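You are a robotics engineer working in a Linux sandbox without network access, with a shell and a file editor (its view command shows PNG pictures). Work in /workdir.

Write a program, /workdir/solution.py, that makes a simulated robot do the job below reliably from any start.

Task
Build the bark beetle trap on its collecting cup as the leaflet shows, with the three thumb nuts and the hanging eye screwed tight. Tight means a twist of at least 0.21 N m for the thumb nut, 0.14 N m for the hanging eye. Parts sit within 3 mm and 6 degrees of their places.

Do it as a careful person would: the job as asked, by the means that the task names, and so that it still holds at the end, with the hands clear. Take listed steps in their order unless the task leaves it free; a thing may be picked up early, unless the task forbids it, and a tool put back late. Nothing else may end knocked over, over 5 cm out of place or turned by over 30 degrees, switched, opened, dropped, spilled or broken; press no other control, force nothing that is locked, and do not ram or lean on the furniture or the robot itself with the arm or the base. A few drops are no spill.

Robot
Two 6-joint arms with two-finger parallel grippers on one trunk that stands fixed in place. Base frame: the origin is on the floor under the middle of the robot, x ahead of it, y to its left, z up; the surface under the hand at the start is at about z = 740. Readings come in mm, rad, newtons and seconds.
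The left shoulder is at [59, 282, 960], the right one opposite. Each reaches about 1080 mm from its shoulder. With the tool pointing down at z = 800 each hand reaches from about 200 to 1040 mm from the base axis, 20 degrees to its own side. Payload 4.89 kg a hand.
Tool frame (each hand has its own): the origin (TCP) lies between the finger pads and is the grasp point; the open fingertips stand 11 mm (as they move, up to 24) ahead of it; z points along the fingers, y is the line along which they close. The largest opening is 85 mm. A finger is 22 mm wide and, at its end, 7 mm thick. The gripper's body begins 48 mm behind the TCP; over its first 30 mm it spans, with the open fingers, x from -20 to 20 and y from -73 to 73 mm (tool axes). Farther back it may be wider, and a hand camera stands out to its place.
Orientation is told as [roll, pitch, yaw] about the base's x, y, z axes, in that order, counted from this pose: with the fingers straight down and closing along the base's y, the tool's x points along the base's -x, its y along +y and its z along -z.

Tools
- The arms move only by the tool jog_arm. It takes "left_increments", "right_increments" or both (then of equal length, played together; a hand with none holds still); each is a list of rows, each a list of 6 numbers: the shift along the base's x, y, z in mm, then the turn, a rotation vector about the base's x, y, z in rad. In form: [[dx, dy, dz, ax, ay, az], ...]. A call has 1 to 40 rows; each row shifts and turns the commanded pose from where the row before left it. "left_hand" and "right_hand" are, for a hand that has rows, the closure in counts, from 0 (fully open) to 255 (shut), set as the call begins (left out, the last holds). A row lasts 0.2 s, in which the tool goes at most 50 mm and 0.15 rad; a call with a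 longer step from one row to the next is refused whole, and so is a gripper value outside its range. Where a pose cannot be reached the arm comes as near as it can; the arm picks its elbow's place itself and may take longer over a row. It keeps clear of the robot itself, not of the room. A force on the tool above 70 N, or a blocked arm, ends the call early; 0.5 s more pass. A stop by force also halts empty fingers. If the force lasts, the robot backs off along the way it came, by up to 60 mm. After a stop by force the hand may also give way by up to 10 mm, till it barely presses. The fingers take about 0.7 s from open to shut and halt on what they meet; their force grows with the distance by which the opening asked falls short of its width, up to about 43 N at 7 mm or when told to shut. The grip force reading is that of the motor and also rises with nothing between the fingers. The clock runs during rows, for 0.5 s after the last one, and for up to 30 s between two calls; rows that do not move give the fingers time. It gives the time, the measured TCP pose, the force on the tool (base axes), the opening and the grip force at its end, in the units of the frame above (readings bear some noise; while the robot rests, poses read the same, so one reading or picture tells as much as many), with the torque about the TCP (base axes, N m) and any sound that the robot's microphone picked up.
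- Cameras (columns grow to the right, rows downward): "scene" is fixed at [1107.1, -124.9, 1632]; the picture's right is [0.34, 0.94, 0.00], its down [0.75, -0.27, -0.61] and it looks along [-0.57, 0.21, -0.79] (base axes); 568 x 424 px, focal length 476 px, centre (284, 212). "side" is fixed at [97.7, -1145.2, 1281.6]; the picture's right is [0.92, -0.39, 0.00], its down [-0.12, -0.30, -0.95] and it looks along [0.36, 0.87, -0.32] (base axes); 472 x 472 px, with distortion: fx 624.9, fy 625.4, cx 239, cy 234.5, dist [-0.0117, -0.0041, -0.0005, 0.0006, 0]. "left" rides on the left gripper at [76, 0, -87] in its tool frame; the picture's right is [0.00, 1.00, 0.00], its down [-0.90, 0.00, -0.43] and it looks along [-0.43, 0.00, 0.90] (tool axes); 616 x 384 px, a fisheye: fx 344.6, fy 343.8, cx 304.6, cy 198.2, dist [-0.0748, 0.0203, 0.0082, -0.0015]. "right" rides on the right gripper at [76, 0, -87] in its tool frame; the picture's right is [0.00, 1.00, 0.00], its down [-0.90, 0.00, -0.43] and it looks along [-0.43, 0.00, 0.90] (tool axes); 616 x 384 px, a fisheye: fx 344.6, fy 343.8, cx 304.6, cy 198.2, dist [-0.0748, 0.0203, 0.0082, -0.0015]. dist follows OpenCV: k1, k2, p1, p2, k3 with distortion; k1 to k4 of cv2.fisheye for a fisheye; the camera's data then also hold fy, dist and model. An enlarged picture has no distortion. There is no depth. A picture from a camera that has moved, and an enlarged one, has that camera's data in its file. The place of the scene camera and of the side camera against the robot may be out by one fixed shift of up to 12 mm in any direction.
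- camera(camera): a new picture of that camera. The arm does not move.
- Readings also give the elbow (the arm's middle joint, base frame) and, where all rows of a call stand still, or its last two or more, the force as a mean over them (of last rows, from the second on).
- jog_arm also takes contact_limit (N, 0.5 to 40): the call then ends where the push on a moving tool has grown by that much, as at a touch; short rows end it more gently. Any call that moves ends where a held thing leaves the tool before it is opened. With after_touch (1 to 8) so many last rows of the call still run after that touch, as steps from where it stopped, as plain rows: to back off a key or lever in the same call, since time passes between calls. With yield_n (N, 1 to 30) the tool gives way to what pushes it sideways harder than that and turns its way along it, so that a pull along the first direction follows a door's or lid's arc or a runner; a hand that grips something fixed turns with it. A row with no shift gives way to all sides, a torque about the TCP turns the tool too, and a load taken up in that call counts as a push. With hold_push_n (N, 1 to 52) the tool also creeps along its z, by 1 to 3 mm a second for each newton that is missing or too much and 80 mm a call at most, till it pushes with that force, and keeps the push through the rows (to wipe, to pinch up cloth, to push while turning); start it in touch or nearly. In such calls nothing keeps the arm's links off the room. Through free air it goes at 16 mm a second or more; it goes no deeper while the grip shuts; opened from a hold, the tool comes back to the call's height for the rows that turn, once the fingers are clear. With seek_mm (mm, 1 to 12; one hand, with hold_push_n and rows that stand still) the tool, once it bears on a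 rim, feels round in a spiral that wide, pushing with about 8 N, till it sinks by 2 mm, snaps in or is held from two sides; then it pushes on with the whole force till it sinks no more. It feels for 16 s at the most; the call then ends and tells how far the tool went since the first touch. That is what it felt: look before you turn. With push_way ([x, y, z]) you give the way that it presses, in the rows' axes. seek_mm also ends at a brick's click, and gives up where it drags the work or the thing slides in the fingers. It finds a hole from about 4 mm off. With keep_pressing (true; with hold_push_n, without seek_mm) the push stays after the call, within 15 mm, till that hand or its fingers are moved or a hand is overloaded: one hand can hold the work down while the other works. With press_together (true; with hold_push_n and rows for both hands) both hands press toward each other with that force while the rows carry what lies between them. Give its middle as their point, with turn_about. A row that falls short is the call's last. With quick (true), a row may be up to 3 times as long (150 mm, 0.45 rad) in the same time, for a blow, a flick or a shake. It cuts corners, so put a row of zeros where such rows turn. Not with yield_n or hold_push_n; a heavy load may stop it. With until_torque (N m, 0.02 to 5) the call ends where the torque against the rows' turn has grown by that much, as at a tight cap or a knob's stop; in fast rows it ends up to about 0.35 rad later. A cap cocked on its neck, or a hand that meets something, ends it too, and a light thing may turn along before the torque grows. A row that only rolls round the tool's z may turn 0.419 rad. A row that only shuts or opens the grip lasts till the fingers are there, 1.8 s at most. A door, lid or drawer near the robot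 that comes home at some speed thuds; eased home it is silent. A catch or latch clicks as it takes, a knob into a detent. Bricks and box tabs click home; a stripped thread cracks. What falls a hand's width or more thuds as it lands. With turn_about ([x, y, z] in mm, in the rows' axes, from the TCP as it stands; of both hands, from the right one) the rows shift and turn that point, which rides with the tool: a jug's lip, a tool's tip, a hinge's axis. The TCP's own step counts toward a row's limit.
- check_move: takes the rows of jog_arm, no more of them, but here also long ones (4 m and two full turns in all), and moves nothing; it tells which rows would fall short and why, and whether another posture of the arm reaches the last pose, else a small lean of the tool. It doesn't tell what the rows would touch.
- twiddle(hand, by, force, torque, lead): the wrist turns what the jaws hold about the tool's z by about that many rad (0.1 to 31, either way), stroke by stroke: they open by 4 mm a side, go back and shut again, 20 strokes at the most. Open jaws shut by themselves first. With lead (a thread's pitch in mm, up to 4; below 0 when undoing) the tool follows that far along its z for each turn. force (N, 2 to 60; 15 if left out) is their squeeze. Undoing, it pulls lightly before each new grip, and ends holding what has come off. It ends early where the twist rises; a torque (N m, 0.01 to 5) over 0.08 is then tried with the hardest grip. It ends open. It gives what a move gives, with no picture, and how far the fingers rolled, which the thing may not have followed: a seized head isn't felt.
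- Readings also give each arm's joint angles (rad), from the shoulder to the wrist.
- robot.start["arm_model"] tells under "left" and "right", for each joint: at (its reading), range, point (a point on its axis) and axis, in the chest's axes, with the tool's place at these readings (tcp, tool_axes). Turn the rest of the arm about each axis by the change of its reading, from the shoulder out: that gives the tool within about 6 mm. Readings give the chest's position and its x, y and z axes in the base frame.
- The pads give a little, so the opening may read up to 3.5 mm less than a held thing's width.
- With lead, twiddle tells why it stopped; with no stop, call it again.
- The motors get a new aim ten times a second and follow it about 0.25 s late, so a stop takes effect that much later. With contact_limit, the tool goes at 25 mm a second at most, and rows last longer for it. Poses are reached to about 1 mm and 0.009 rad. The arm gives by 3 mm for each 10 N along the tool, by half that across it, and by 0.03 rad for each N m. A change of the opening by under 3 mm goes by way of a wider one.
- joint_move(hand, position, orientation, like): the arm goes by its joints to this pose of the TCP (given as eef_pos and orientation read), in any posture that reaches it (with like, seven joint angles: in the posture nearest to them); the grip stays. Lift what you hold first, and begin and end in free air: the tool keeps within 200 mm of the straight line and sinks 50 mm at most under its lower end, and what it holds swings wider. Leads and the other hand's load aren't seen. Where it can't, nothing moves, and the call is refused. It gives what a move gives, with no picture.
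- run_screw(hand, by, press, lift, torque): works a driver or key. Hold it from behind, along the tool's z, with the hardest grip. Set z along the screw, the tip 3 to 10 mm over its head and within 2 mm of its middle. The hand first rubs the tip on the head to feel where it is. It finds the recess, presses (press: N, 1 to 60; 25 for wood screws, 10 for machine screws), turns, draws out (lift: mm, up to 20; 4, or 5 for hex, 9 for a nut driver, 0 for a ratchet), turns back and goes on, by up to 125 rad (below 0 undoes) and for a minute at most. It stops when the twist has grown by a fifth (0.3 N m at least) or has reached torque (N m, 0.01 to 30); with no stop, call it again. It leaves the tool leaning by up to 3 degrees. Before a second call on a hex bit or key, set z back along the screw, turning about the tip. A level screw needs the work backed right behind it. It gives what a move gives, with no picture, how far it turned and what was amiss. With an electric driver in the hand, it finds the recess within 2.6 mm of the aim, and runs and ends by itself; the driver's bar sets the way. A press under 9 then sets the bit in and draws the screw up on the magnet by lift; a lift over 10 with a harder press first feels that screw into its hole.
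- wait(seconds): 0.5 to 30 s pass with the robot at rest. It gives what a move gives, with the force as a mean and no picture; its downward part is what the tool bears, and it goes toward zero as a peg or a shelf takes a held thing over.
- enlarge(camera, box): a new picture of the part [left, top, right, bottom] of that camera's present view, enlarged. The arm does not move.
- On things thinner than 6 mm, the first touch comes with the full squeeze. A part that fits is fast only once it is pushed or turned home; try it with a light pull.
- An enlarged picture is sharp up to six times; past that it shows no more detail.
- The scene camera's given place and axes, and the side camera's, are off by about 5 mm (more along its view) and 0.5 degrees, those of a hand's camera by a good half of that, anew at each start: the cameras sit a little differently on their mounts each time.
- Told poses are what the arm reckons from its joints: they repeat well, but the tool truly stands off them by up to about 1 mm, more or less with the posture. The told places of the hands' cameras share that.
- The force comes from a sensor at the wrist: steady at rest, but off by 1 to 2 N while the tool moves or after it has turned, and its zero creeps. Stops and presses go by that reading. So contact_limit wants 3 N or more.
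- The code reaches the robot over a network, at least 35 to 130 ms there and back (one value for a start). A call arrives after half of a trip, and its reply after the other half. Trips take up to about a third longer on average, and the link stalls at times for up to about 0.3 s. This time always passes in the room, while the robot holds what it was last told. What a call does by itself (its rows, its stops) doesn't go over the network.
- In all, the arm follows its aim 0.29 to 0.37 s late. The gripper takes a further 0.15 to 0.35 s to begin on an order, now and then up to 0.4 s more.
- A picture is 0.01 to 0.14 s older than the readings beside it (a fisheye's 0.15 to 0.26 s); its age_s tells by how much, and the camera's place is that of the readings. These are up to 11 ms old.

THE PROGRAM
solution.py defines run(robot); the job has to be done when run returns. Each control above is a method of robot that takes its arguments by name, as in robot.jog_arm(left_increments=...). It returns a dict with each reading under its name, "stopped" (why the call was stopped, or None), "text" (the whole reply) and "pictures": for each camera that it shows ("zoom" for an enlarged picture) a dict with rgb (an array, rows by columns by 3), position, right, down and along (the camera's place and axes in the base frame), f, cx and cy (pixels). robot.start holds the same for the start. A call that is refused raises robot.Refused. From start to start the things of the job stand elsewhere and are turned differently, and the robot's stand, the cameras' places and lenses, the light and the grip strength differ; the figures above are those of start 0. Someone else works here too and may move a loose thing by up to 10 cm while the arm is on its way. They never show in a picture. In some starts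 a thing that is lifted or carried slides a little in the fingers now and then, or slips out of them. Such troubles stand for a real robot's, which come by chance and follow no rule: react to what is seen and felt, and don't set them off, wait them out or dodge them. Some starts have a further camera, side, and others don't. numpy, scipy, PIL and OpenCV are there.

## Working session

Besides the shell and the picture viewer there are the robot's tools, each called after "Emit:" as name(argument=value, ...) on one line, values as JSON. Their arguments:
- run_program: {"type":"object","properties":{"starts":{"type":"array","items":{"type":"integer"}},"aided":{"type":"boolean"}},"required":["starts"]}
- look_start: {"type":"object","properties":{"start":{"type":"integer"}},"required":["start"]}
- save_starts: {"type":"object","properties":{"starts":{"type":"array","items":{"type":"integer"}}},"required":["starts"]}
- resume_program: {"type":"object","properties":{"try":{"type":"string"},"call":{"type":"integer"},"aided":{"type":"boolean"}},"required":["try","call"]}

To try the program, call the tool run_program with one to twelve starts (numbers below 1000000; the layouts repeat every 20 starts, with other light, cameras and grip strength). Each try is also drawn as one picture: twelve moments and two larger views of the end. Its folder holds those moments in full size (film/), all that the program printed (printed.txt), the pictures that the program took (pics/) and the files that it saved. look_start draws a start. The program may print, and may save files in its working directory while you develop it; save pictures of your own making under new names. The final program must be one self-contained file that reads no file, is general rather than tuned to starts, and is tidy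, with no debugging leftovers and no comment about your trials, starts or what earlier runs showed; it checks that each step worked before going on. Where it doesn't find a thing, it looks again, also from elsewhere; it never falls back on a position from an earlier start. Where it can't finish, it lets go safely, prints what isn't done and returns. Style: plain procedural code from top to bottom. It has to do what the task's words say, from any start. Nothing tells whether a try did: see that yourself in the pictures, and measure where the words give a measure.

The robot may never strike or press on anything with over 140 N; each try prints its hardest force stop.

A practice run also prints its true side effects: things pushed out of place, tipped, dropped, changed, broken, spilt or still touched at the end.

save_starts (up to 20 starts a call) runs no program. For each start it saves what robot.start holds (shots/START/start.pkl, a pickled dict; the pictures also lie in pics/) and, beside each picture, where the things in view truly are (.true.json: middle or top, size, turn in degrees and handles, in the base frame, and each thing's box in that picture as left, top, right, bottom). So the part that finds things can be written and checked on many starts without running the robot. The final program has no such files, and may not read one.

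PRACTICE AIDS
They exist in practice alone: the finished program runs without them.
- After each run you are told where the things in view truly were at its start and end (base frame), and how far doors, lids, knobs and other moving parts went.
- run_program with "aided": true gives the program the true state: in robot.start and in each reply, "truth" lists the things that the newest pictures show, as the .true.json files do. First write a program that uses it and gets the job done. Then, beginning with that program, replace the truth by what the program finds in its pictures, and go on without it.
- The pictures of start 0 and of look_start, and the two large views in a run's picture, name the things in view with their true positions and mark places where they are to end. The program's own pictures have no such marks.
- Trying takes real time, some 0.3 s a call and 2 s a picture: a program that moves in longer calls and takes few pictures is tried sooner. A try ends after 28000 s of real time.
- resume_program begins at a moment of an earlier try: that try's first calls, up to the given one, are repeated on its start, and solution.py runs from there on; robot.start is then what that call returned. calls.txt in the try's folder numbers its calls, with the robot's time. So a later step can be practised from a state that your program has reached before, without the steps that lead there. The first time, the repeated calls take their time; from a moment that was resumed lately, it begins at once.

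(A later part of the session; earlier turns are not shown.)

View /workdir/w/a.png

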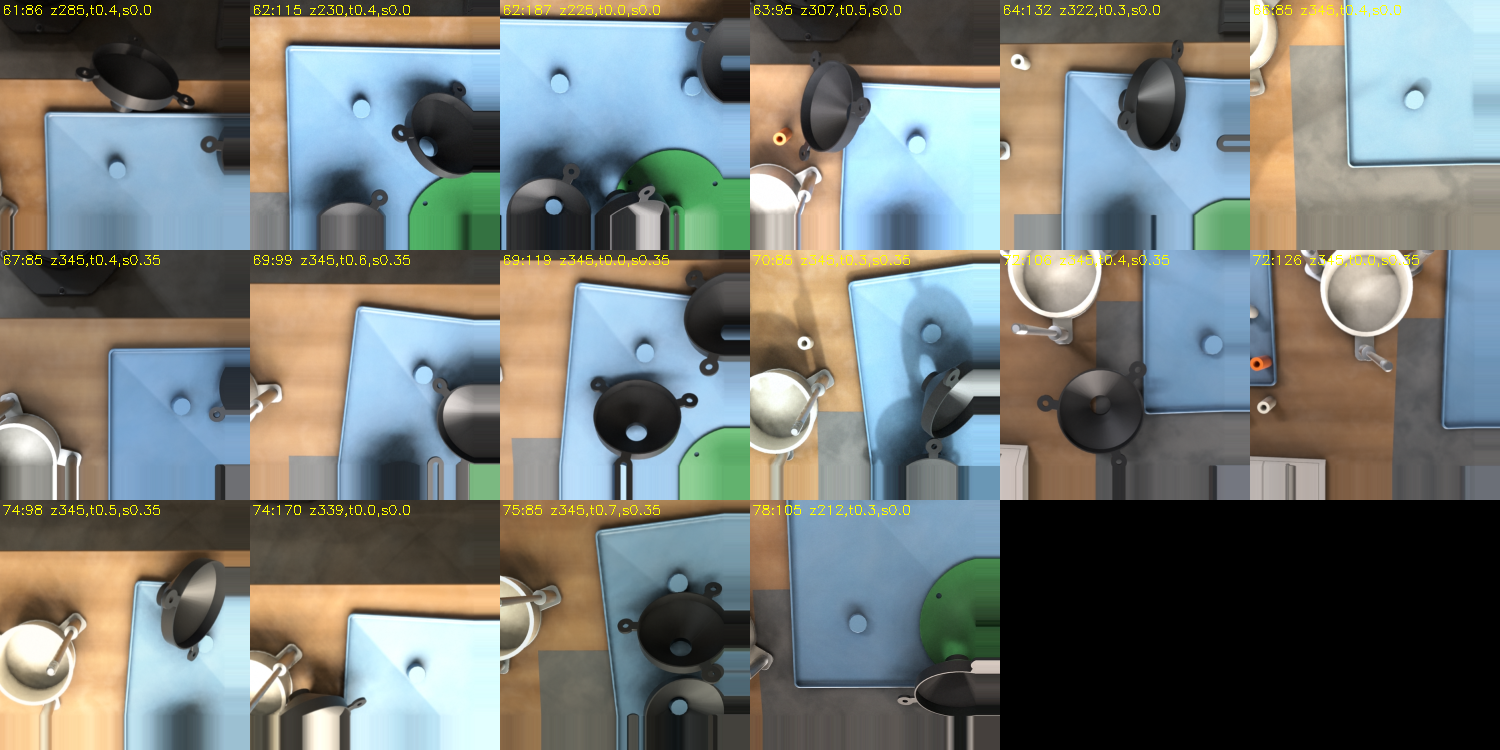

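```bash
cd /workdir; wc -l src/*.py; cat src/a_base.py src/b_shapes.py
```

```text
  122 src/a_base.py
  123 src/b_shapes.py
  208 src/c_vision.py
  255 src/d_survey.py
  270 src/e_arm.py
  146 src/f_plan.py
  361 src/g_handle.py
  172 src/h_screw.py
 1657 total
"""Builds the bark beetle trap on its collecting cup, in the order of the leaflet.

Lengths are in mm and angles in rad. A pose is a 4 x 4 matrix. A part's own frame has its origin
in the middle of its underside and its z along its axis.
"""
from types import SimpleNamespace

import cv2
import numpy as np
from numpy.lib.stride_tricks import sliding_window_view
from scipy.optimize import least_squares
from scipy.spatial import KDTree
from scipy.spatial.transform import Rotation

HANDS = ("left", "right")
SIDE = {"left": 1.0, "right": -1.0}
TABLE = 740.0
TRAY_FLOOR = 4.0
THIRD = 2 * np.pi / 3
ROD_CIRCLE = 70.0
ROD_XY = [(ROD_CIRCLE * np.cos(i * THIRD), ROD_CIRCLE * np.sin(i * THIRD)) for i in range(3)]
ROD_TOP = 256.0
SLEEVE_TOP = 90.0
LUG_BOTTOM = 52.0
PLATE = 4.0
STUD_TOP = 44.0
BOSS_TOP = 34.0
HEIGHT = {"cup": 60.0, "sieve": 24.0, "funnel": 56.0, "short": 40.0, "long": 50.0, "holder": 22.0,
          "vial": 40.0, "roof": STUD_TOP, "nut": 16.0, "eye": 46.0}
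RADIUS = {"cup": 84.0, "sieve": 44.0, "funnel": 81.0, "short": 8.0, "long": 8.0, "holder": 81.0,
          "vial": 10.0, "roof": 84.0, "nut": 14.0, "eye": 17.5}
NAME = {"cup": "collecting cup", "sieve": "drain sieve", "funnel": "funnel", "short": "short spacer",
        "long": "long spacer", "holder": "lure holder", "vial": "lure vial", "roof": "roof", "nut": "thumb nut",
        "eye": "hanging eye"}
# Of the threaded parts: how far they screw down, and the twist (N m) that counts as tight.
THREAD = {"nut": 6.0, "eye": 3.0}
TIGHT = {"nut": 0.21, "eye": 0.14}

job = SimpleNamespace()


class Setback(Exception):
    """Something did not go as it should; the step may be tried again."""


class GiveUp(Exception):
    """A step has failed too often."""


# ---------------------------------------------------------------- geometry

def pose(position=(0, 0, 0), turn=(0, 0, 0)):
    result = np.eye(4)
    result[:3, :3] = Rotation.from_rotvec(turn).as_matrix()
    result[:3, 3] = position
    return result


def yawed(angle):
    return pose(turn=(0, 0, angle))


def up(height):
    return pose((0, 0, height))


def apply(frame, points):
    return np.asarray(points, float) @ frame[:3, :3].T + frame[:3, 3]


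def inverse(frame):
    return np.linalg.inv(frame)


def unit(vectors):
    return vectors / (np.linalg.norm(vectors, axis=-1, keepdims=True) + 1e-12)


def step_between(first, second):
    """The shift and the turn, in base axes, that lead from one pose to another."""
    turn = Rotation.from_matrix(second[:3, :3] @ first[:3, :3].T).as_rotvec()
    return np.r_[second[:3, 3] - first[:3, 3], turn]


def stepped(frame, step):
    result = pose(turn=step[3:]) @ frame
    result[:3, 3] = frame[:3, 3] + step[:3]
    return result


def apart(first, second):
    return float(np.linalg.norm(first[:2, 3] - second[:2, 3]))


def lean_of(frame):
    return float(np.arccos(np.clip(frame[2, 2], -1, 1)))


def levelled(frame):
    return pose(frame[:3, 3], (0, 0, np.arctan2(frame[1, 0], frame[0, 0])))


def at_height(frame, z):
    return up(z - frame[2, 3]) @ frame


def spins(frame, step, span=2 * np.pi):
    return [frame @ yawed(angle) for angle in np.arange(0, span - 0.01, step)]


def stands(part):
    return lean_of(part.frame) < 0.1


def lies(part):
    return lean_of(part.frame) > 1.2


def middle_of(part):
    return apply(part.frame, (0, 0, HEIGHT[part.kind] / 2))


# ---------------------------------------------------------------- the shapes of the parts

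def shape(drums=(), bores=(), rings=(), bars=(), solids=(), hoop=None, lobes=0.0):
    """Drums and the bores through them are (x, y, r, bottom, top); solids are drums that only hide edges.
    Rings (x, y, r, z) and bars (two points) are further edges; a hoop (z, radius, tube radius) stands upright.
    Lobes is the depth of twelve waves in the rings, as a share of their radius."""
    return SimpleNamespace(drums=list(drums), bores=list(bores), rings=list(rings), bars=list(bars),
                           solids=list(drums) + list(solids), hoop=hoop, lobes=lobes)


def at_rods(*figures, places=ROD_XY):
    return [(x, y, *figures) for x, y in places]


def spokes(inner, outer, half_width, z):
    return [apply(yawed(i * THIRD), [(inner, y, z), (outer, y, z)])
            for i in range(3) for y in (-half_width, half_width)]


def rods_shape(bare_from, places=ROD_XY, top=ROD_TOP):
    return shape(drums=at_rods(3.0, bare_from, top - 2.0, places=places), rings=at_rods(2.0, top, places=places))


def spacer_shape(length):
    return shape(drums=[(0, 0, 8.0, 0, length)], rings=[(0, 0, 4.4, 0), (0, 0, 4.4, length)])


SHAPES = {
    "cup": shape(drums=at_rods(7.5, 4.0, SLEEVE_TOP) + rods_shape(SLEEVE_TOP).drums, solids=[(0, 0, 51.0, 0, 60.0)],
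                 rings=[(0, 0, 52.0, 60.0), (0, 0, 46.7, 60.0)] + rods_shape(SLEEVE_TOP).rings),
    "sieve": shape(drums=[(0, 0, 7.0, 4.0, 23.0), (0, 0, 42.9, -0.5, 4.0)]),
    "funnel": shape(drums=[(0, 0, 55.0, 39.0, 56.0)] + at_rods(10.5, LUG_BOTTOM, 56.0),
                    bores=[(0, 0, 53.2, 41.0, 56.0)] + at_rods(3.7, 53.2, 56.0),
                    solids=[(0, 0, 52.0, 37.0, 40.0), (0, 0, 34.0, 24.0, 37.0), (0, 0, 15.5, 0, 24.0)]),
    "holder": shape(drums=[(0, 0, 15.0, 0, 22.0)] + at_rods(10.5, 0, PLATE), bores=at_rods(3.7, 1.2, PLATE),
                    bars=spokes(18, 60, 6.0, PLATE), rings=[(0, 0, 11.85, 22.0)]),
    "roof": shape(drums=[(0, 0, 12.8, 15.5, BOSS_TOP - 0.3), (0, 0, 84.0, 1, PLATE), (0, 0, 3.0, BOSS_TOP, STUD_TOP - 1.5)],
                  bores=at_rods(3.7, 1.0, 4.7), rings=[(0, 0, 2.0, STUD_TOP)]),
    "short": spacer_shape(40.0),
    "long": spacer_shape(50.0),
    "vial": shape(drums=[(0, 0, 10.0, 0, 39.5)], rings=[(0, 0, 10.0, 28.0)]),
    "nut": shape(drums=[(0, 0, 13.4, 4.0, 15.0)], rings=[(0, 0, 3.1, 16.0)]),
    "eye": shape(drums=[(0, 0, 11.0, 0, 12.0)], hoop=(29.0, 13.5, 4.0)),
}
CLOSE_SHAPES = dict(SHAPES, nut=shape(rings=[(0, 0, 3.2, 16.0), (0, 0, 12.6, 16.0), (0, 0, 13.45, 15.0), (0, 0, 13.45, 4.0)],
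                                      solids=[(0, 0, 12.8, 4.0, 15.0)], lobes=0.04))


def trap_shape():
    """The cup with all that has been fitted to it."""
    whole = shape()
    for kind, (dx, dy, dz) in [("cup", (0, 0, 0))] + [(part.kind, part.seat[:3, 3]) for part in job.fitted]:
        whole.bars += [bar + (dx, dy, dz) for bar in SHAPES[kind].bars]
        for name in ("drums", "bores", "rings", "solids"):
            getattr(whole, name).extend((x + dx, y + dy, radius, *(z + dz for z in levels))
                                        for x, y, radius, *levels in getattr(SHAPES[kind], name))
    return whole


def hidden_by(form, points, eye):
    """Which points the form's solids hide from the eye; all in the form's frame."""
    hidden = np.zeros(len(points), bool)
    rays = eye - points + 1e-9
    for x, y, radius, bottom, top in form.solids:
        start = points[:, :2] - (x, y)
        a = (rays[:, :2] ** 2).sum(1)
        b = (start * rays[:, :2]).sum(1)
        root = np.sqrt(np.maximum(b * b - a * ((start ** 2).sum(1) - (radius - 0.05) ** 2), 0))
        caps = np.sort((np.array([[bottom + 0.05], [top - 0.05]]) - points[:, 2]) / rays[:, 2], axis=0)
        enters = np.maximum(np.maximum((-b - root) / a, caps[0]), 0)
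        leaves = np.minimum(np.minimum((-b + root) / a, caps[1]), 1)
        blocked = enters < leaves
        for bore in form.bores:
            if bottom <= bore[3] < top and np.hypot(bore[0] - x, bore[1] - y) + bore[2] < radius:
                ends = points[:, :2] + np.array([enters, leaves])[..., None] * rays[:, :2]
                blocked &= np.linalg.norm(ends - bore[:2], axis=2).max(0) > bore[2] + 0.01
        hidden |= blocked
    if form.hoop:
        offsets = hoop_line(form.hoop, 24)[0][None] - points[:, None]
        along = np.maximum((offsets * unit(rays)[:, None]).sum(2), 0)
        gaps = np.linalg.norm(offsets - along[..., None] * unit(rays)[:, None], axis=2)
        hidden |= gaps.min(1) < form.hoop[2] - 0.2
    return hidden


def hoop_line(hoop, count):
    angles = np.linspace(0, 2 * np.pi, count, endpoint=False)
    cos, sin = np.cos(angles), np.sin(angles)
    return np.c_[hoop[1] * cos, 0 * cos, hoop[0] + hoop[1] * sin], np.c_[-sin, 0 * cos, cos]


def outline(form, eye, spacing):
    """Points on the edges that the eye sees, with their directions; all in the form's frame."""
    points, directions = [], []
    rings = form.rings + [(x, y, radius, z) for x, y, radius, *ends in form.drums + form.bores for z in ends]
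    bars = list(form.bars)
    for x, y, radius, bottom, top in form.drums:
        distance = np.hypot(eye[0] - x, eye[1] - y)
        if distance > 1.5 * radius:
            for sign in (-1, 1):
                angle = np.arctan2(eye[1] - y, eye[0] - x) + sign * np.arccos(radius / distance)
                foot = (x + radius * np.cos(angle), y + radius * np.sin(angle))
                bars.append(np.array([(*foot, bottom), (*foot, top)]))
    for x, y, radius, z in rings:
        angles = np.linspace(0, 2 * np.pi, max(14, int(20 * np.sqrt(radius) / spacing)), endpoint=False)
        cos, sin = np.cos(angles), np.sin(angles)
        radii, slope = radius * (1 + form.lobes * np.cos(12 * angles)), -12 * form.lobes * np.sin(12 * angles)
        points.append(np.c_[x + radii * cos, y + radii * sin, z + 0 * cos])
        directions.append(unit(np.c_[slope * cos - sin, slope * sin + cos, 0 * cos]))
    for start, end in bars:
        count = int(np.linalg.norm(np.cross(end - start, unit(eye - end))) / spacing) + 1
        points.append(start + np.outer((np.arange(count) + 0.5) / count, end - start))
        directions.append(np.tile(unit(end - start), (count, 1)))
    if form.hoop:
        middles, tangents = hoop_line(form.hoop, int(2 * np.pi * form.hoop[1] / spacing))
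        for sign in (-1, 1):
            points.append(middles + sign * form.hoop[2] * unit(np.cross(tangents, eye - middles)))
            directions.append(tangents)
    points, directions = np.vstack(points), np.vstack(directions)
    seen = ~hidden_by(form, points, eye)
    return points[seen], directions[seen]
```

```bash
cd /workdir; cat src/c_vision.py
```

```text
# ---------------------------------------------------------------- measuring in pictures

def fingertip(opening):
    """How far the fingertips stand ahead of the TCP."""
    return np.sqrt(57.0 ** 2 - (opening / 2 - 5.0) ** 2) - 32.0


def make_view(picture, hand, tool, opening):
    return SimpleNamespace(lens=picture, rgb=picture["rgb"], hand=hand, tool=tool, opening=opening, fields={})


def camera_of(view):
    return view.tool @ job.mount[view.hand]


def pixels(lens, points):
    """Where points, given in the camera's frame, fall in its picture."""
    x, y, z = np.atleast_2d(points).T
    if lens.get("model") == "fisheye":
        radius = np.hypot(x, y) + 1e-9
        angle = np.arctan2(radius, z)
        scale = angle * np.polyval([*lens["dist"][::-1], 1.0], np.minimum(angle, 1.3) ** 2) / radius
    else:
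        scale = 1 / np.maximum(z, 1.0)
    return np.c_[lens["cx"] + lens["f"] * x * scale, lens["cy"] + lens.get("fy", lens["f"]) * y * scale] - 0.5


def project(view, points):
    return pixels(view.lens, apply(inverse(camera_of(view)), points))


def in_sight(view, points):
    """Which points lie inside the picture and are not behind a finger."""
    spots = project(view, points)
    seen = np.all((spots > 3) & (spots < np.array(view.rgb.shape[1::-1]) - 4), axis=1)
    to_tool = inverse(view.tool)
    start = apply(to_tool, points)
    rays = apply(to_tool, camera_of(view)[:3, 3]) - start + 1e-9
    half, tip = view.opening / 2, fingertip(view.opening)
    for sign in (-1, 1):
        for box in ([(-12, sign * (half + 0.3), tip - 38), (12, sign * (half + 13), tip + 1)],
                    [(-20, sign * half, -90), (20, sign * (half + 40), tip - 38)]):
            cuts = np.sort((np.array(box)[:, None] - start) / rays, axis=0)
            seen &= np.maximum(cuts[0].max(1), 0) > cuts[1].min(1)
    return seen


def edges_in_view(view, form, frame, spacing, screens=()):
    """The visible edge points (in the form's frame), their pixels and their normals in the picture."""
    eye = camera_of(view)[:3, 3]
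    points, directions = outline(form, apply(inverse(frame), eye), spacing)
    placed = apply(frame, points)
    seen = in_sight(view, placed)
    for other, other_frame in screens:
        seen &= ~hidden_by(other, apply(inverse(other_frame), placed), apply(inverse(other_frame), eye))
    spots = project(view, placed)
    along = unit(project(view, apply(frame, points + 0.1 * directions)) - spots)
    return points[seen], spots[seen], np.c_[-along[:, 1], along[:, 0]][seen]


def pixels_per_mm(view, point):
    camera = camera_of(view)
    spots = project(view, [point, point + camera[:3, 0], point + camera[:3, 1]])
    return float(np.linalg.norm(spots[1:] - spots[0], axis=1).mean())


def gradients(rgb, blur):
    smooth = cv2.GaussianBlur(rgb.astype(np.float32), (0, 0), blur)
    return cv2.Sobel(smooth, cv2.CV_32F, 1, 0) / 8, cv2.Sobel(smooth, cv2.CV_32F, 0, 1) / 8


def direction_field(rgb):
    """The edge normal at each pixel as cosine and sine of twice its angle; short where the edge is faint."""
    gx, gy = gradients(rgb, 0.7)
    xx, yy, xy = (gx * gx).sum(2), (gy * gy).sum(2), (gx * gy).sum(2)
    faint = 10 + 0.3 * cv2.blur(rgb.max(2).astype(np.float32), (5, 5))
    return np.dstack([xx - yy, 2 * xy]) / (xx + yy + faint)[..., None]


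def shrunk_field(view, shrink):
    if shrink not in view.fields:
        small = cv2.resize(view.rgb, None, fx=1 / shrink, fy=1 / shrink, interpolation=cv2.INTER_AREA)
        view.fields[shrink] = direction_field(small)
    return view.fields[shrink]


def doubled(normals):
    """Edge normals in the form of the direction field, weighted to give a mean."""
    return np.c_[normals[:, 0] ** 2 - normals[:, 1] ** 2, 2 * normals[:, 0] * normals[:, 1]] / len(normals)


def edge_response(field, offsets, normals):
    """At each pixel, how well the field agrees with edges at these offsets from it."""
    size = int(np.abs(offsets).max()) + 2
    kernel = np.zeros((2 * size + 1, 2 * size + 1, 2), np.float32)
    cols, rows = (np.rint(offsets).astype(int) + size).T
    np.add.at(kernel, (rows, cols), doubled(normals))
    return sum(cv2.filter2D(field[..., i], -1, kernel[..., i], borderType=cv2.BORDER_CONSTANT) for i in (0, 1))


def search(view, form, guesses, reach, grain=0.6):
    """Slides each guessed pose level by up to reach; gives the best score and its pose."""
    best = (0.0, guesses[0])
    for guess in guesses:
        points, spots, normals = edges_in_view(view, form, guess, max(2.0, 2 * grain))
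        if len(points) < 10:
            continue
        middle = apply(guess, points.mean(0))
        scale = pixels_per_mm(view, middle)
        shrink = max(1, int(round(grain * scale)))
        span = int(1.2 * reach * scale / shrink) + 1
        field = cv2.copyMakeBorder(shrunk_field(view, shrink), span, span + 1, span, span + 1, cv2.BORDER_CONSTANT)
        cols, rows = ((spots + 0.5) / shrink).astype(int).T
        patches = sliding_window_view(field, (2 * span + 1, 2 * span + 1, 2))[rows, cols, 0]
        response = (patches.reshape(len(points), -1, 2) @ np.float32(doubled(normals))[..., None]).sum((0, 2))
        slopes = (project(view, middle + np.eye(3)[:2]) - project(view, middle)) / shrink
        shifts = (np.indices(patches.shape[1:3])[::-1].reshape(2, -1).T - span) @ inverse(slopes)
        peak = np.argmax(response - 2 * (np.linalg.norm(shifts, axis=1) > reach))
        if response[peak] > best[0]:
            best = (float(response[peak]), pose((*shifts[peak], 0)) @ guess)
    return best


def match_edges(view, form, frame, span, screens=()):
    """For each edge point of the form, the nearest clear edge of the picture within span mm of it."""
    points, spots, normals = edges_in_view(view, form, frame, 0.7, screens)
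    if len(points) == 0:
        return SimpleNamespace(view=view, points=points, spots=spots, normals=normals, scale=1.0, expected=1)
    scale = pixels_per_mm(view, apply(frame, points.mean(0)))
    if "gradients" not in view.fields:
        view.fields["gradients"] = gradients(view.rgb, 1.0)
    width = max(2.5, span * scale)
    offsets = np.arange(-np.ceil(width) - 0.5, np.ceil(width) + 0.6, 0.5)
    samples = (spots[:, None] + offsets[:, None] * normals[:, None]).astype(np.float32)
    gx, gy = (cv2.remap(g, samples, None, cv2.INTER_CUBIC) for g in view.fields["gradients"])
    nx, ny = normals[:, 0, None, None], normals[:, 1, None, None]
    across = np.linalg.norm(gx * nx + gy * ny, axis=2)
    along = np.linalg.norm(gy * nx - gx * ny, axis=2)
    before, here, after = across[:, :-2], across[:, 1:-1], across[:, 2:]
    is_edge = (here >= before) & (here > after) & (here > 2.0) & (here > 1.5 * along[:, 1:-1])
    merit = is_edge * here / (here + 8.0) * np.exp(-(offsets[1:-1] / width) ** 2)
    pick = (np.arange(len(points)), merit.argmax(1))
    fine = 0.25 * (before - after)[pick] / np.minimum((before + after - 2 * here)[pick], -1e-6)
    spots = spots + (offsets[1:-1][pick[1]] + fine)[:, None] * normals
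    found = merit[pick] > 0
    return SimpleNamespace(view=view, points=points[found], spots=spots[found], normals=normals[found],
                           scale=scale, expected=len(points))


def misfit(match, frame):
    """The distances in mm between the form's edges and those matched to them."""
    return ((project(match.view, apply(frame, match.points)) - match.spots) * match.normals).sum(1) / match.scale


def weighed(matches, frame, span):
    """All misfits, scaled to count as a few dozen independent ones; those far out count little."""
    errors = np.concatenate([misfit(match, frame) for match in matches])
    return errors / np.hypot(span / 4, errors / 2) * 5 / np.sqrt(len(errors) + 25)


def agreement(matches, frame):
    """The share of the form's edges that the pictures show where they should be."""
    close = sum((np.abs(misfit(match, frame)) < max(0.3, 0.8 / match.scale)).sum() for match in matches)
    return close / max(30, sum(match.expected for match in matches))


def explore(view, form, frame, freedom, pivot, screens):
    """Tries many poses within the freedom on ever finer pictures; gives the best one in units of the freedom."""
    points, spots, normals = edges_in_view(view, form, frame, 2.0, screens)
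    if len(points) < 10:
        return np.zeros(6)
    scale = pixels_per_mm(view, apply(frame, points.mean(0)))
    local = apply(inverse(pivot) @ frame, points)

    def spots_at(trials):
        steps = trials * freedom
        placed = local @ Rotation.from_rotvec(-steps[:, 3:]).as_matrix() + steps[:, None, :3]
        return project(view, apply(pivot, placed.reshape(-1, 3))).reshape(len(trials), -1, 2)

    slopes = ((spots_at(0.1 * np.eye(6)) - spots) * normals).sum(2) / (0.1 * scale)
    random = np.random.default_rng(0)
    trials = 1.5 * random.normal(size=(1500, 6))
    for grain in (1.6, 1.2, 0.9, 0.7, 0.5, 0.4, 0.3):
        shrink = max(1, int(round(scale * grain)))
        cells = np.float32((spots_at(trials) + 0.5) / shrink - 0.5)
        scores = (cv2.remap(shrunk_field(view, shrink), cells, None, cv2.INTER_LINEAR) * doubled(normals)).sum((1, 2))
        best = trials[np.argsort(0.004 * (trials ** 2).sum(1) - scores)[:30]]
        spread = inverse(slopes @ slopes.T / len(points) / (0.35 * grain) ** 2 + 4 * np.eye(6))
        trials = np.vstack([best, np.repeat(best, 20, axis=0) + random.multivariate_normal(np.zeros(6), spread, 600)])
    return best[0]


def fit(view, form, frame, freedom, screens=(), pivot=None, near=False):
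    """Fits the form to the picture's edges; gives the pose and its agreement with them.
    Freedom is how far it is likely to have shifted along and turned about the pivot's axes."""
    pivot = pose(frame[:3, 3]) if pivot is None else pivot
    local = inverse(pivot) @ frame

    def moved(values):
        return pivot @ pose(*np.split(values * freedom, 2)) @ local

    values = np.zeros(6) if near else explore(view, form, frame, freedom, pivot, screens)
    for span in (0.8, 0.5, 0.35):
        matches = [match_edges(view, form, moved(values), span, screens)]
        values = least_squares(lambda v: np.r_[weighed(matches, moved(v), span), v], values, method="lm").x
    return moved(values), agreement(matches, moved(values))
```

```bash
cd /workdir; cat src/d_survey.py
```

```text
# ---------------------------------------------------------------- finding the parts on the table

MAP_CORNER = np.array([250.0, -580.0])
MAP_CELL = 1.25
MAP_SIZE = (680, 1024)
COUNT = {"cup": 1, "roof": 1, "funnel": 3, "sieve": 1, "holder": 1, "short": 6, "long": 3, "vial": 1,
         "nut": 3, "eye": 1}
LARGE = ("cup", "roof", "funnel", "sieve", "holder")
ROLLING = ("short", "long", "vial")
SMALL = ROLLING + ("nut", "eye")
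SYMMETRY = {"cup": THIRD, "roof": THIRD, "funnel": THIRD, "holder": THIRD, "eye": np.pi}
# The leans of a part that has fallen: on its side, or resting on a peg or a rim.
LEANS = {**dict.fromkeys(LARGE, [0.02]), **dict.fromkeys(SMALL, [np.pi / 2]),
         "funnel": [0.15, 0.3, 0.46, 0.62, 0.78], "eye": [1.78]}
LOW = 7
EDGE_LEVEL = {"cup": 56, "roof": LOW, "funnel": 56, "sieve": LOW, "holder": LOW, "short": 42, "long": 56,
              "vial": 42, "nut": 20, "eye": 20}
# The least and the greatest red, green and blue of a part, as shares of its strongest colour.
TINT = {"short": ((0.8, 0.83, 0.66), (1, 1, 1)), "long": ((0.97, 0.42, 0), (1, 0.8, 0.58)),
        "vial": ((0.97, 0, 0), (1, 0.92, 0.6)), "nut": ((0.85, 0.62, 0), (1, 1, 0.75)),
        "eye": ((0.78, 0.8, 0.76), (1, 1, 1)), "funnel": ((0, 0, 0), (1, 1, 1)),
        "cup": ((0.7, 0.6, 0.35), (1, 1, 1)), "sieve": ((0.7, 0.75, 0.65), (1, 1, 1)),
        "roof": ((0, 0.97, 0), (0.9, 1, 0.95)), "holder": ((0, 0, 0), (1, 1, 1))}


def map_points(cells, z):
    cells = np.asarray(cells, float).reshape(-1, 2)
    return np.c_[MAP_CORNER + MAP_CELL * cells, np.full(len(cells), z)]


def map_cells(points):
    cells = np.rint((np.asarray(points)[..., :2] - MAP_CORNER) / MAP_CELL).astype(int)
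    return tuple(np.clip(cells, 0, np.array(MAP_SIZE) - 1).T)


def top_view(views, z):
    """The views merged on the level z, steep and sharp ones counting most: colours and edge directions."""
    coarse = (MAP_SIZE[0] // 8, MAP_SIZE[1] // 8)
    points = map_points(np.indices(coarse).transpose(1, 2, 0) * 8 + 3.5, z)
    total = np.full((*MAP_SIZE, 6), 1e-6, np.float32)
    for view in views:
        steep = in_sight(view, points) * unit(camera_of(view)[:3, 3] - points)[:, 2] ** 10
        steep = cv2.erode(steep.reshape(coarse).astype(np.float32), np.ones((3, 3)))
        steep = np.maximum(steep - 0.03, 0) * (view.lens["f"] / 350) ** 2
        left, top, width, height = cv2.boundingRect(np.uint8(steep > 0))
        if width:
            part, size = np.s_[top:top + height, left:left + width], (8 * width, 8 * height)
            spots = cv2.resize(project(view, points).reshape(*coarse, 2).astype(np.float32)[part], size)
            flat = cv2.remap(view.rgb, spots, None, cv2.INTER_LINEAR, borderMode=cv2.BORDER_REPLICATE)
            layers = np.dstack([flat, direction_field(flat), np.ones(size[::-1], np.float32)])
            total[8 * top:8 * (top + height), 8 * left:8 * (left + width)] += (
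                layers * cv2.resize(steep[part], size)[..., None])
    total /= total[..., 5:] + 1e-3
    return SimpleNamespace(colour=np.int16(total[..., :3]), field=total[..., 3:5].copy(),
                           warmth=np.log((total[..., 0] + 3) / (total[..., 2] + 3)))


def resting_poses(kind, fallen, xy, floor, angle_step):
    """The poses that a part can have, standing or fallen, with its middle over xy."""
    if not fallen:
        return spins(pose((*xy, floor)), angle_step, SYMMETRY.get(kind, angle_step))
    poses = []
    for lean in LEANS[kind]:
        rest = pose(turn=(0, lean, 0)) @ yawed(np.pi / 2 * (kind == "eye")) @ up(-HEIGHT[kind] / 2)
        lowest = min(apply(rest, (0, 0, z))[2] - radius * np.sin(lean)
                     for x, _, radius, *ends in SHAPES[kind].solids for z in ends if x == 0)
        headings = spins(pose((*xy, floor - lowest)), angle_step / np.sin(lean), np.pi * (1 if kind in ROLLING else 2))
        poses += [heading @ rest for heading in headings]
    return poses


def floor_at(point):
    return TABLE + TRAY_FLOOR * job.trays[map_cells(point)]


def rough_pose(view, kind, fallen, xy, reach):
    """The resting pose within reach of xy that suits the picture best."""
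    if kind in LARGE and fallen:
        frame = search(view, SHAPES[kind], resting_poses(kind, True, xy, floor_at(xy), 0.14), reach + 20, 2.0)[1]
        return search(view, SHAPES[kind], spins(frame, 0.05, THIRD), 6, 2.0)[1]
    guesses = resting_poses(kind, fallen, xy, floor_at(xy), 0.035 if kind in LARGE else 0.12)
    return search(view, SHAPES[kind], guesses, reach)[1]


def likely_spots(top, kind, fallen, level):
    """Where the top view looks like the part at that level, the likeliest spot first."""
    if kind == "eye" or kind == "funnel" and fallen:
        # These have no steady outline in merged views, but their colour lies between wood and tray.
        neutral = sum(cv2.blur(top.warmth * ground, (301, 301)) / (cv2.blur(np.float32(ground), (301, 301)) + 0.01)
                      for ground in (job.wood, job.trays)) / 2
        grey = cv2.morphologyEx(-np.maximum(np.abs(top.warmth - neutral), 0.1), cv2.MORPH_OPEN, np.ones((7, 7)))
        size = 31 if kind == "eye" else 121
        response = 2 * cv2.GaussianBlur(cv2.morphologyEx(grey, cv2.MORPH_TOPHAT, np.ones((size, size))), (0, 0), size / 6)
        response *= cv2.blur(np.float32(job.wood | job.trays), (2 * size - 7, 2 * size - 7)) > 0.5
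    else:
        response = np.zeros(MAP_SIZE, np.float32)
        angle_step = 0.06 if kind == "holder" else np.pi / 14 if fallen else np.pi
        for frame in resting_poses(kind, fallen, (0, 0), 0, angle_step):
            points, directions = outline(SHAPES[kind], apply(inverse(frame), (0, 0, 2000)), 1.0)
            points, directions = apply(frame, points), directions @ frame[:3, :3].T
            keep = (np.abs(points[:, 2] - level) < 10) & (np.abs(directions[:, 2]) < 0.9)
            normals = unit(np.c_[directions[keep, 0], -directions[keep, 1]])
            response = np.maximum(response, edge_response(top.field, points[keep, 1::-1] / MAP_CELL, normals))
    peaks = np.argwhere((response == cv2.dilate(response, np.ones((15, 15)))) & (response > 0.15))
    return map_points(peaks[np.argsort(-response[tuple(peaks.T)])], 0)[:, :2]


def tint_of(view, form, frame):
    """The colour of the well-lit pixels inside the form's outline, as shares of its strongest channel."""
    mask = np.zeros(view.rgb.shape[:2], np.uint8)
    spots = edges_in_view(view, form, frame, 2.0)[1]
    if len(spots) < 3:
        return np.ones(3)
    cv2.fillConvexPoly(mask, cv2.convexHull(np.int32(np.rint(0.85 * spots + 0.15 * spots.mean(0)))), 1)
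    colours = view.rgb[mask > 0].astype(float)
    merit = np.where(colours.max(1) < 248, colours.max(1), -colours.sum(1))
    colour = np.median(colours[merit >= np.median(merit)], axis=0) + 1.0
    return colour / colour.max()


def tint_agreement(kind, tint):
    return float(np.exp(-np.sum((tint - np.clip(tint, *TINT[kind])) ** 2) / 0.1 ** 2))


def times_in_vain(part):
    """How often such a part has been sought at this place in vain."""
    return sum(other.kind == part.kind and np.linalg.norm(middle_of(other) - middle_of(part)) < 20
               for other in job.not_there)


def judge(views, kind, fallen, xy):
    """Scores a part at a spot by its whole outline and its colour in the best views."""
    middle = np.array([*xy, TABLE + HEIGHT[kind] / 2])
    around = middle + min(RADIUS[kind] + 8, 55) * np.array([(1, 0, 0), (-1, 0, 0), (0, 1, 0), (0, -1, 0)])
    ranked = sorted(((unit(camera_of(view)[:3, 3] - middle)[2] ** 5 * view.lens["f"] ** 1.5, view) for view in views),
                    key=lambda pair: -pair[0])
    reach, grain = (4.0, 0.6) if kind in SMALL else (8.0, 2.0) if fallen else (6.0, 0.6)
    part = SimpleNamespace(kind=kind, frame=pose(middle), score=0.0)
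    weights, scores, tints = [], [], []
    for weight, view in ranked[:14]:
        if len(scores) < 3 and max(scores, default=1) > 0.3 and in_sight(view, around).all():
            if not scores:
                part.frame = rough_pose(view, kind, fallen, xy, 16.0 if fallen and kind == "eye" else 10.0)
            score, frame = search(view, SHAPES[kind], [part.frame], reach, grain)
            weights.append(weight)
            scores.append(score)
            tints.append(tint_of(view, SHAPES[kind], frame))
    if scores:
        doubts = times_in_vain(part) + fallen + int((lies(part) or kind == "eye") and job.rims[map_cells(middle_of(part))])
        tint = np.average(tints, axis=0, weights=weights)
        part.score = np.average(scores, weights=weights) * tint_agreement(kind, tint) * 0.8 ** doubts
    return part


def largest_patches(mask, least_area):
    mask = cv2.morphologyEx(np.uint8(mask), cv2.MORPH_OPEN, np.ones((5, 5)))
    contours = cv2.findContours(mask, cv2.RETR_EXTERNAL, cv2.CHAIN_APPROX_SIMPLE)[0]
    return [contour for contour in contours if cv2.contourArea(contour) * MAP_CELL ** 2 > least_area]


def filled(polygon):
    return cv2.fillPoly(np.zeros(MAP_SIZE, np.uint8), [np.int32(polygon)], 1) > 0


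def grown(mask, distance):
    return cv2.distanceTransform(np.uint8(~mask), cv2.DIST_L2, 5) * MAP_CELL <= distance


def find_trays(colour):
    blue = (colour[..., 2] - colour[..., 0]) * (colour[..., 2] > 1.15 * colour[..., 0]) * (colour[..., 2] > 0.97 * colour[..., 1])
    trays = np.zeros(MAP_SIZE, bool)
    for patch in map(filled, largest_patches(blue > 15, 15000)):
        pieces = largest_patches(patch & (blue > 0.5 * np.percentile(blue[patch], 95)), 1500)
        if pieces:
            trays |= filled(cv2.boxPoints(cv2.minAreaRect(np.vstack(pieces))))
    return trays


def find_leaflet(clutter):
    """The pose of the leaflet's lower edge: a long line with the bare table before it and print behind it."""
    printed = (~job.wood & ~job.trays) * np.minimum(8 * cv2.blur(clutter, (25, 25)), 1)
    wood, printed = (cv2.resize(np.float32(layer), None, fx=0.25, fy=0.25, interpolation=cv2.INTER_AREA)
                     for layer in (job.wood, printed))
    x, y = (np.indices((91, 91)) - 45) * 4 * MAP_CELL
    best = (0.3, None)
    for angle in np.arange(-0.8, 0.8, 0.025):
        ahead, aside = x * np.cos(angle) + y * np.sin(angle), y * np.cos(angle) - x * np.sin(angle)
        before, behind = (np.float32((abs(aside) < 205) & (abs(ahead - at) < abs(at))) for at in (-8, 15))
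        response = cv2.filter2D(wood, -1, before / before.sum()) * cv2.filter2D(printed, -1, behind / behind.sum())
        if response.max() > best[0]:
            cell = np.array(np.unravel_index(response.argmax(), response.shape)) * 4 + 1.5
            best = (response.max(), pose(map_points(cell, TABLE)[0], (0, 0, angle)))
    return best[1]


def map_table(views):
    """Maps the table, its bare spots, the trays and the leaflet."""
    top = top_view(views, TABLE + LOW)
    clutter = np.linalg.norm(top.field, axis=2)
    warmth = top.warmth * (np.abs(top.colour[..., 0] - 1.45 * top.colour[..., 1]) < 0.37 * top.colour[..., 1])
    job.wood = warmth > 0.55 * np.percentile(warmth, 92)
    job.trays = find_trays(top.colour)
    job.rims = grown(job.trays, 6) & grown(~job.trays, 6)
    patches = largest_patches(job.wood | grown(job.trays, 6), 50000)
    if not patches:
        raise Setback("the table cannot be made out")
    job.table = filled(cv2.convexHull(np.vstack(patches)))
    job.bare = ~grown(~(job.table & (job.wood | job.trays)) | job.rims | (clutter > 0.3), 18)
    job.leaflet = find_leaflet(clutter)
    job.fixtures = map_points(np.argwhere(job.trays & grown(~job.trays, MAP_CELL))[::3], TABLE + 12)
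    if job.leaflet is not None:
        sheet = [(0.45 * z, y, z) for z in range(10, 280, 15) for y in range(-225, 226, 15)]
        job.fixtures = np.vstack([job.fixtures, apply(job.leaflet, sheet)])


def taken(xy):
    """Whether the spot is off the table, or belongs to the leaflet or to a known part."""
    if job.leaflet is not None:
        ahead, aside, _ = apply(inverse(job.leaflet), (*xy, TABLE))
        if ahead > 0 and abs(aside) < 215 + ahead / 2:
            return True
    for part in job.parts + job.fitted:
        if np.abs(part.frame[:2, 3] - xy).max() < 90:
            core = {"cup": 60, "funnel": 45, "holder": 20, "roof": 84, "sieve": 44}.get(part.kind, RADIUS[part.kind] + 7)
            discs = [(0, 0, share * HEIGHT[part.kind], core) for share in (0.2, 0.5, 0.8)]
            if SYMMETRY.get(part.kind) == THIRD:
                discs += [(share * x, share * y, 0, 14) for x, y in ROD_XY for share in (0.4, 0.6, 0.8, 1)]
            discs = np.array(discs)
            if (np.linalg.norm(apply(part.frame, discs[:, :3])[:, :2] - xy, axis=1) < discs[:, 3]).any():
                return True
    return not job.table[map_cells(xy)]


def missing(kinds):
    return [kind for kind in kinds if sum(part.kind == kind for part in job.parts + job.fitted) < COUNT[kind]]


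def recognise(views, kinds):
    """Adds the missing parts of these kinds that the views show to the known ones."""
    tops = {level: top_view(views, TABLE + level) for level in {LOW} | {EDGE_LEVEL[kind] for kind in missing(kinds)}}
    for group in (LARGE[:1], LARGE[1:], SMALL[:-1], SMALL[-1:]):
        candidates = []
        for kind in missing(kind for kind in group if kind in kinds):
            may_have_fallen = kind in ROLLING or kind in job.last_seen and LEANS[kind][-1] > 0.5
            for fallen in (False, True)[:1 + may_have_fallen]:
                level = LOW if fallen else EDGE_LEVEL[kind]
                spots = [xy for xy in likely_spots(tops[level], kind, fallen, level)[:200] if not taken(xy)]
                spare = 4 if kind in LARGE or fallen and kind not in job.last_seen else 20
                candidates += [judge(views, kind, fallen, xy) for xy in spots[:COUNT[kind] + spare]]
        for part in sorted(candidates, key=lambda part: -part.score):
            if part.score > 0.3 and missing([part.kind]) and not taken(middle_of(part)[:2]):
                job.parts.append(part)
                job.cup = part if part.kind == "cup" else job.cup
```

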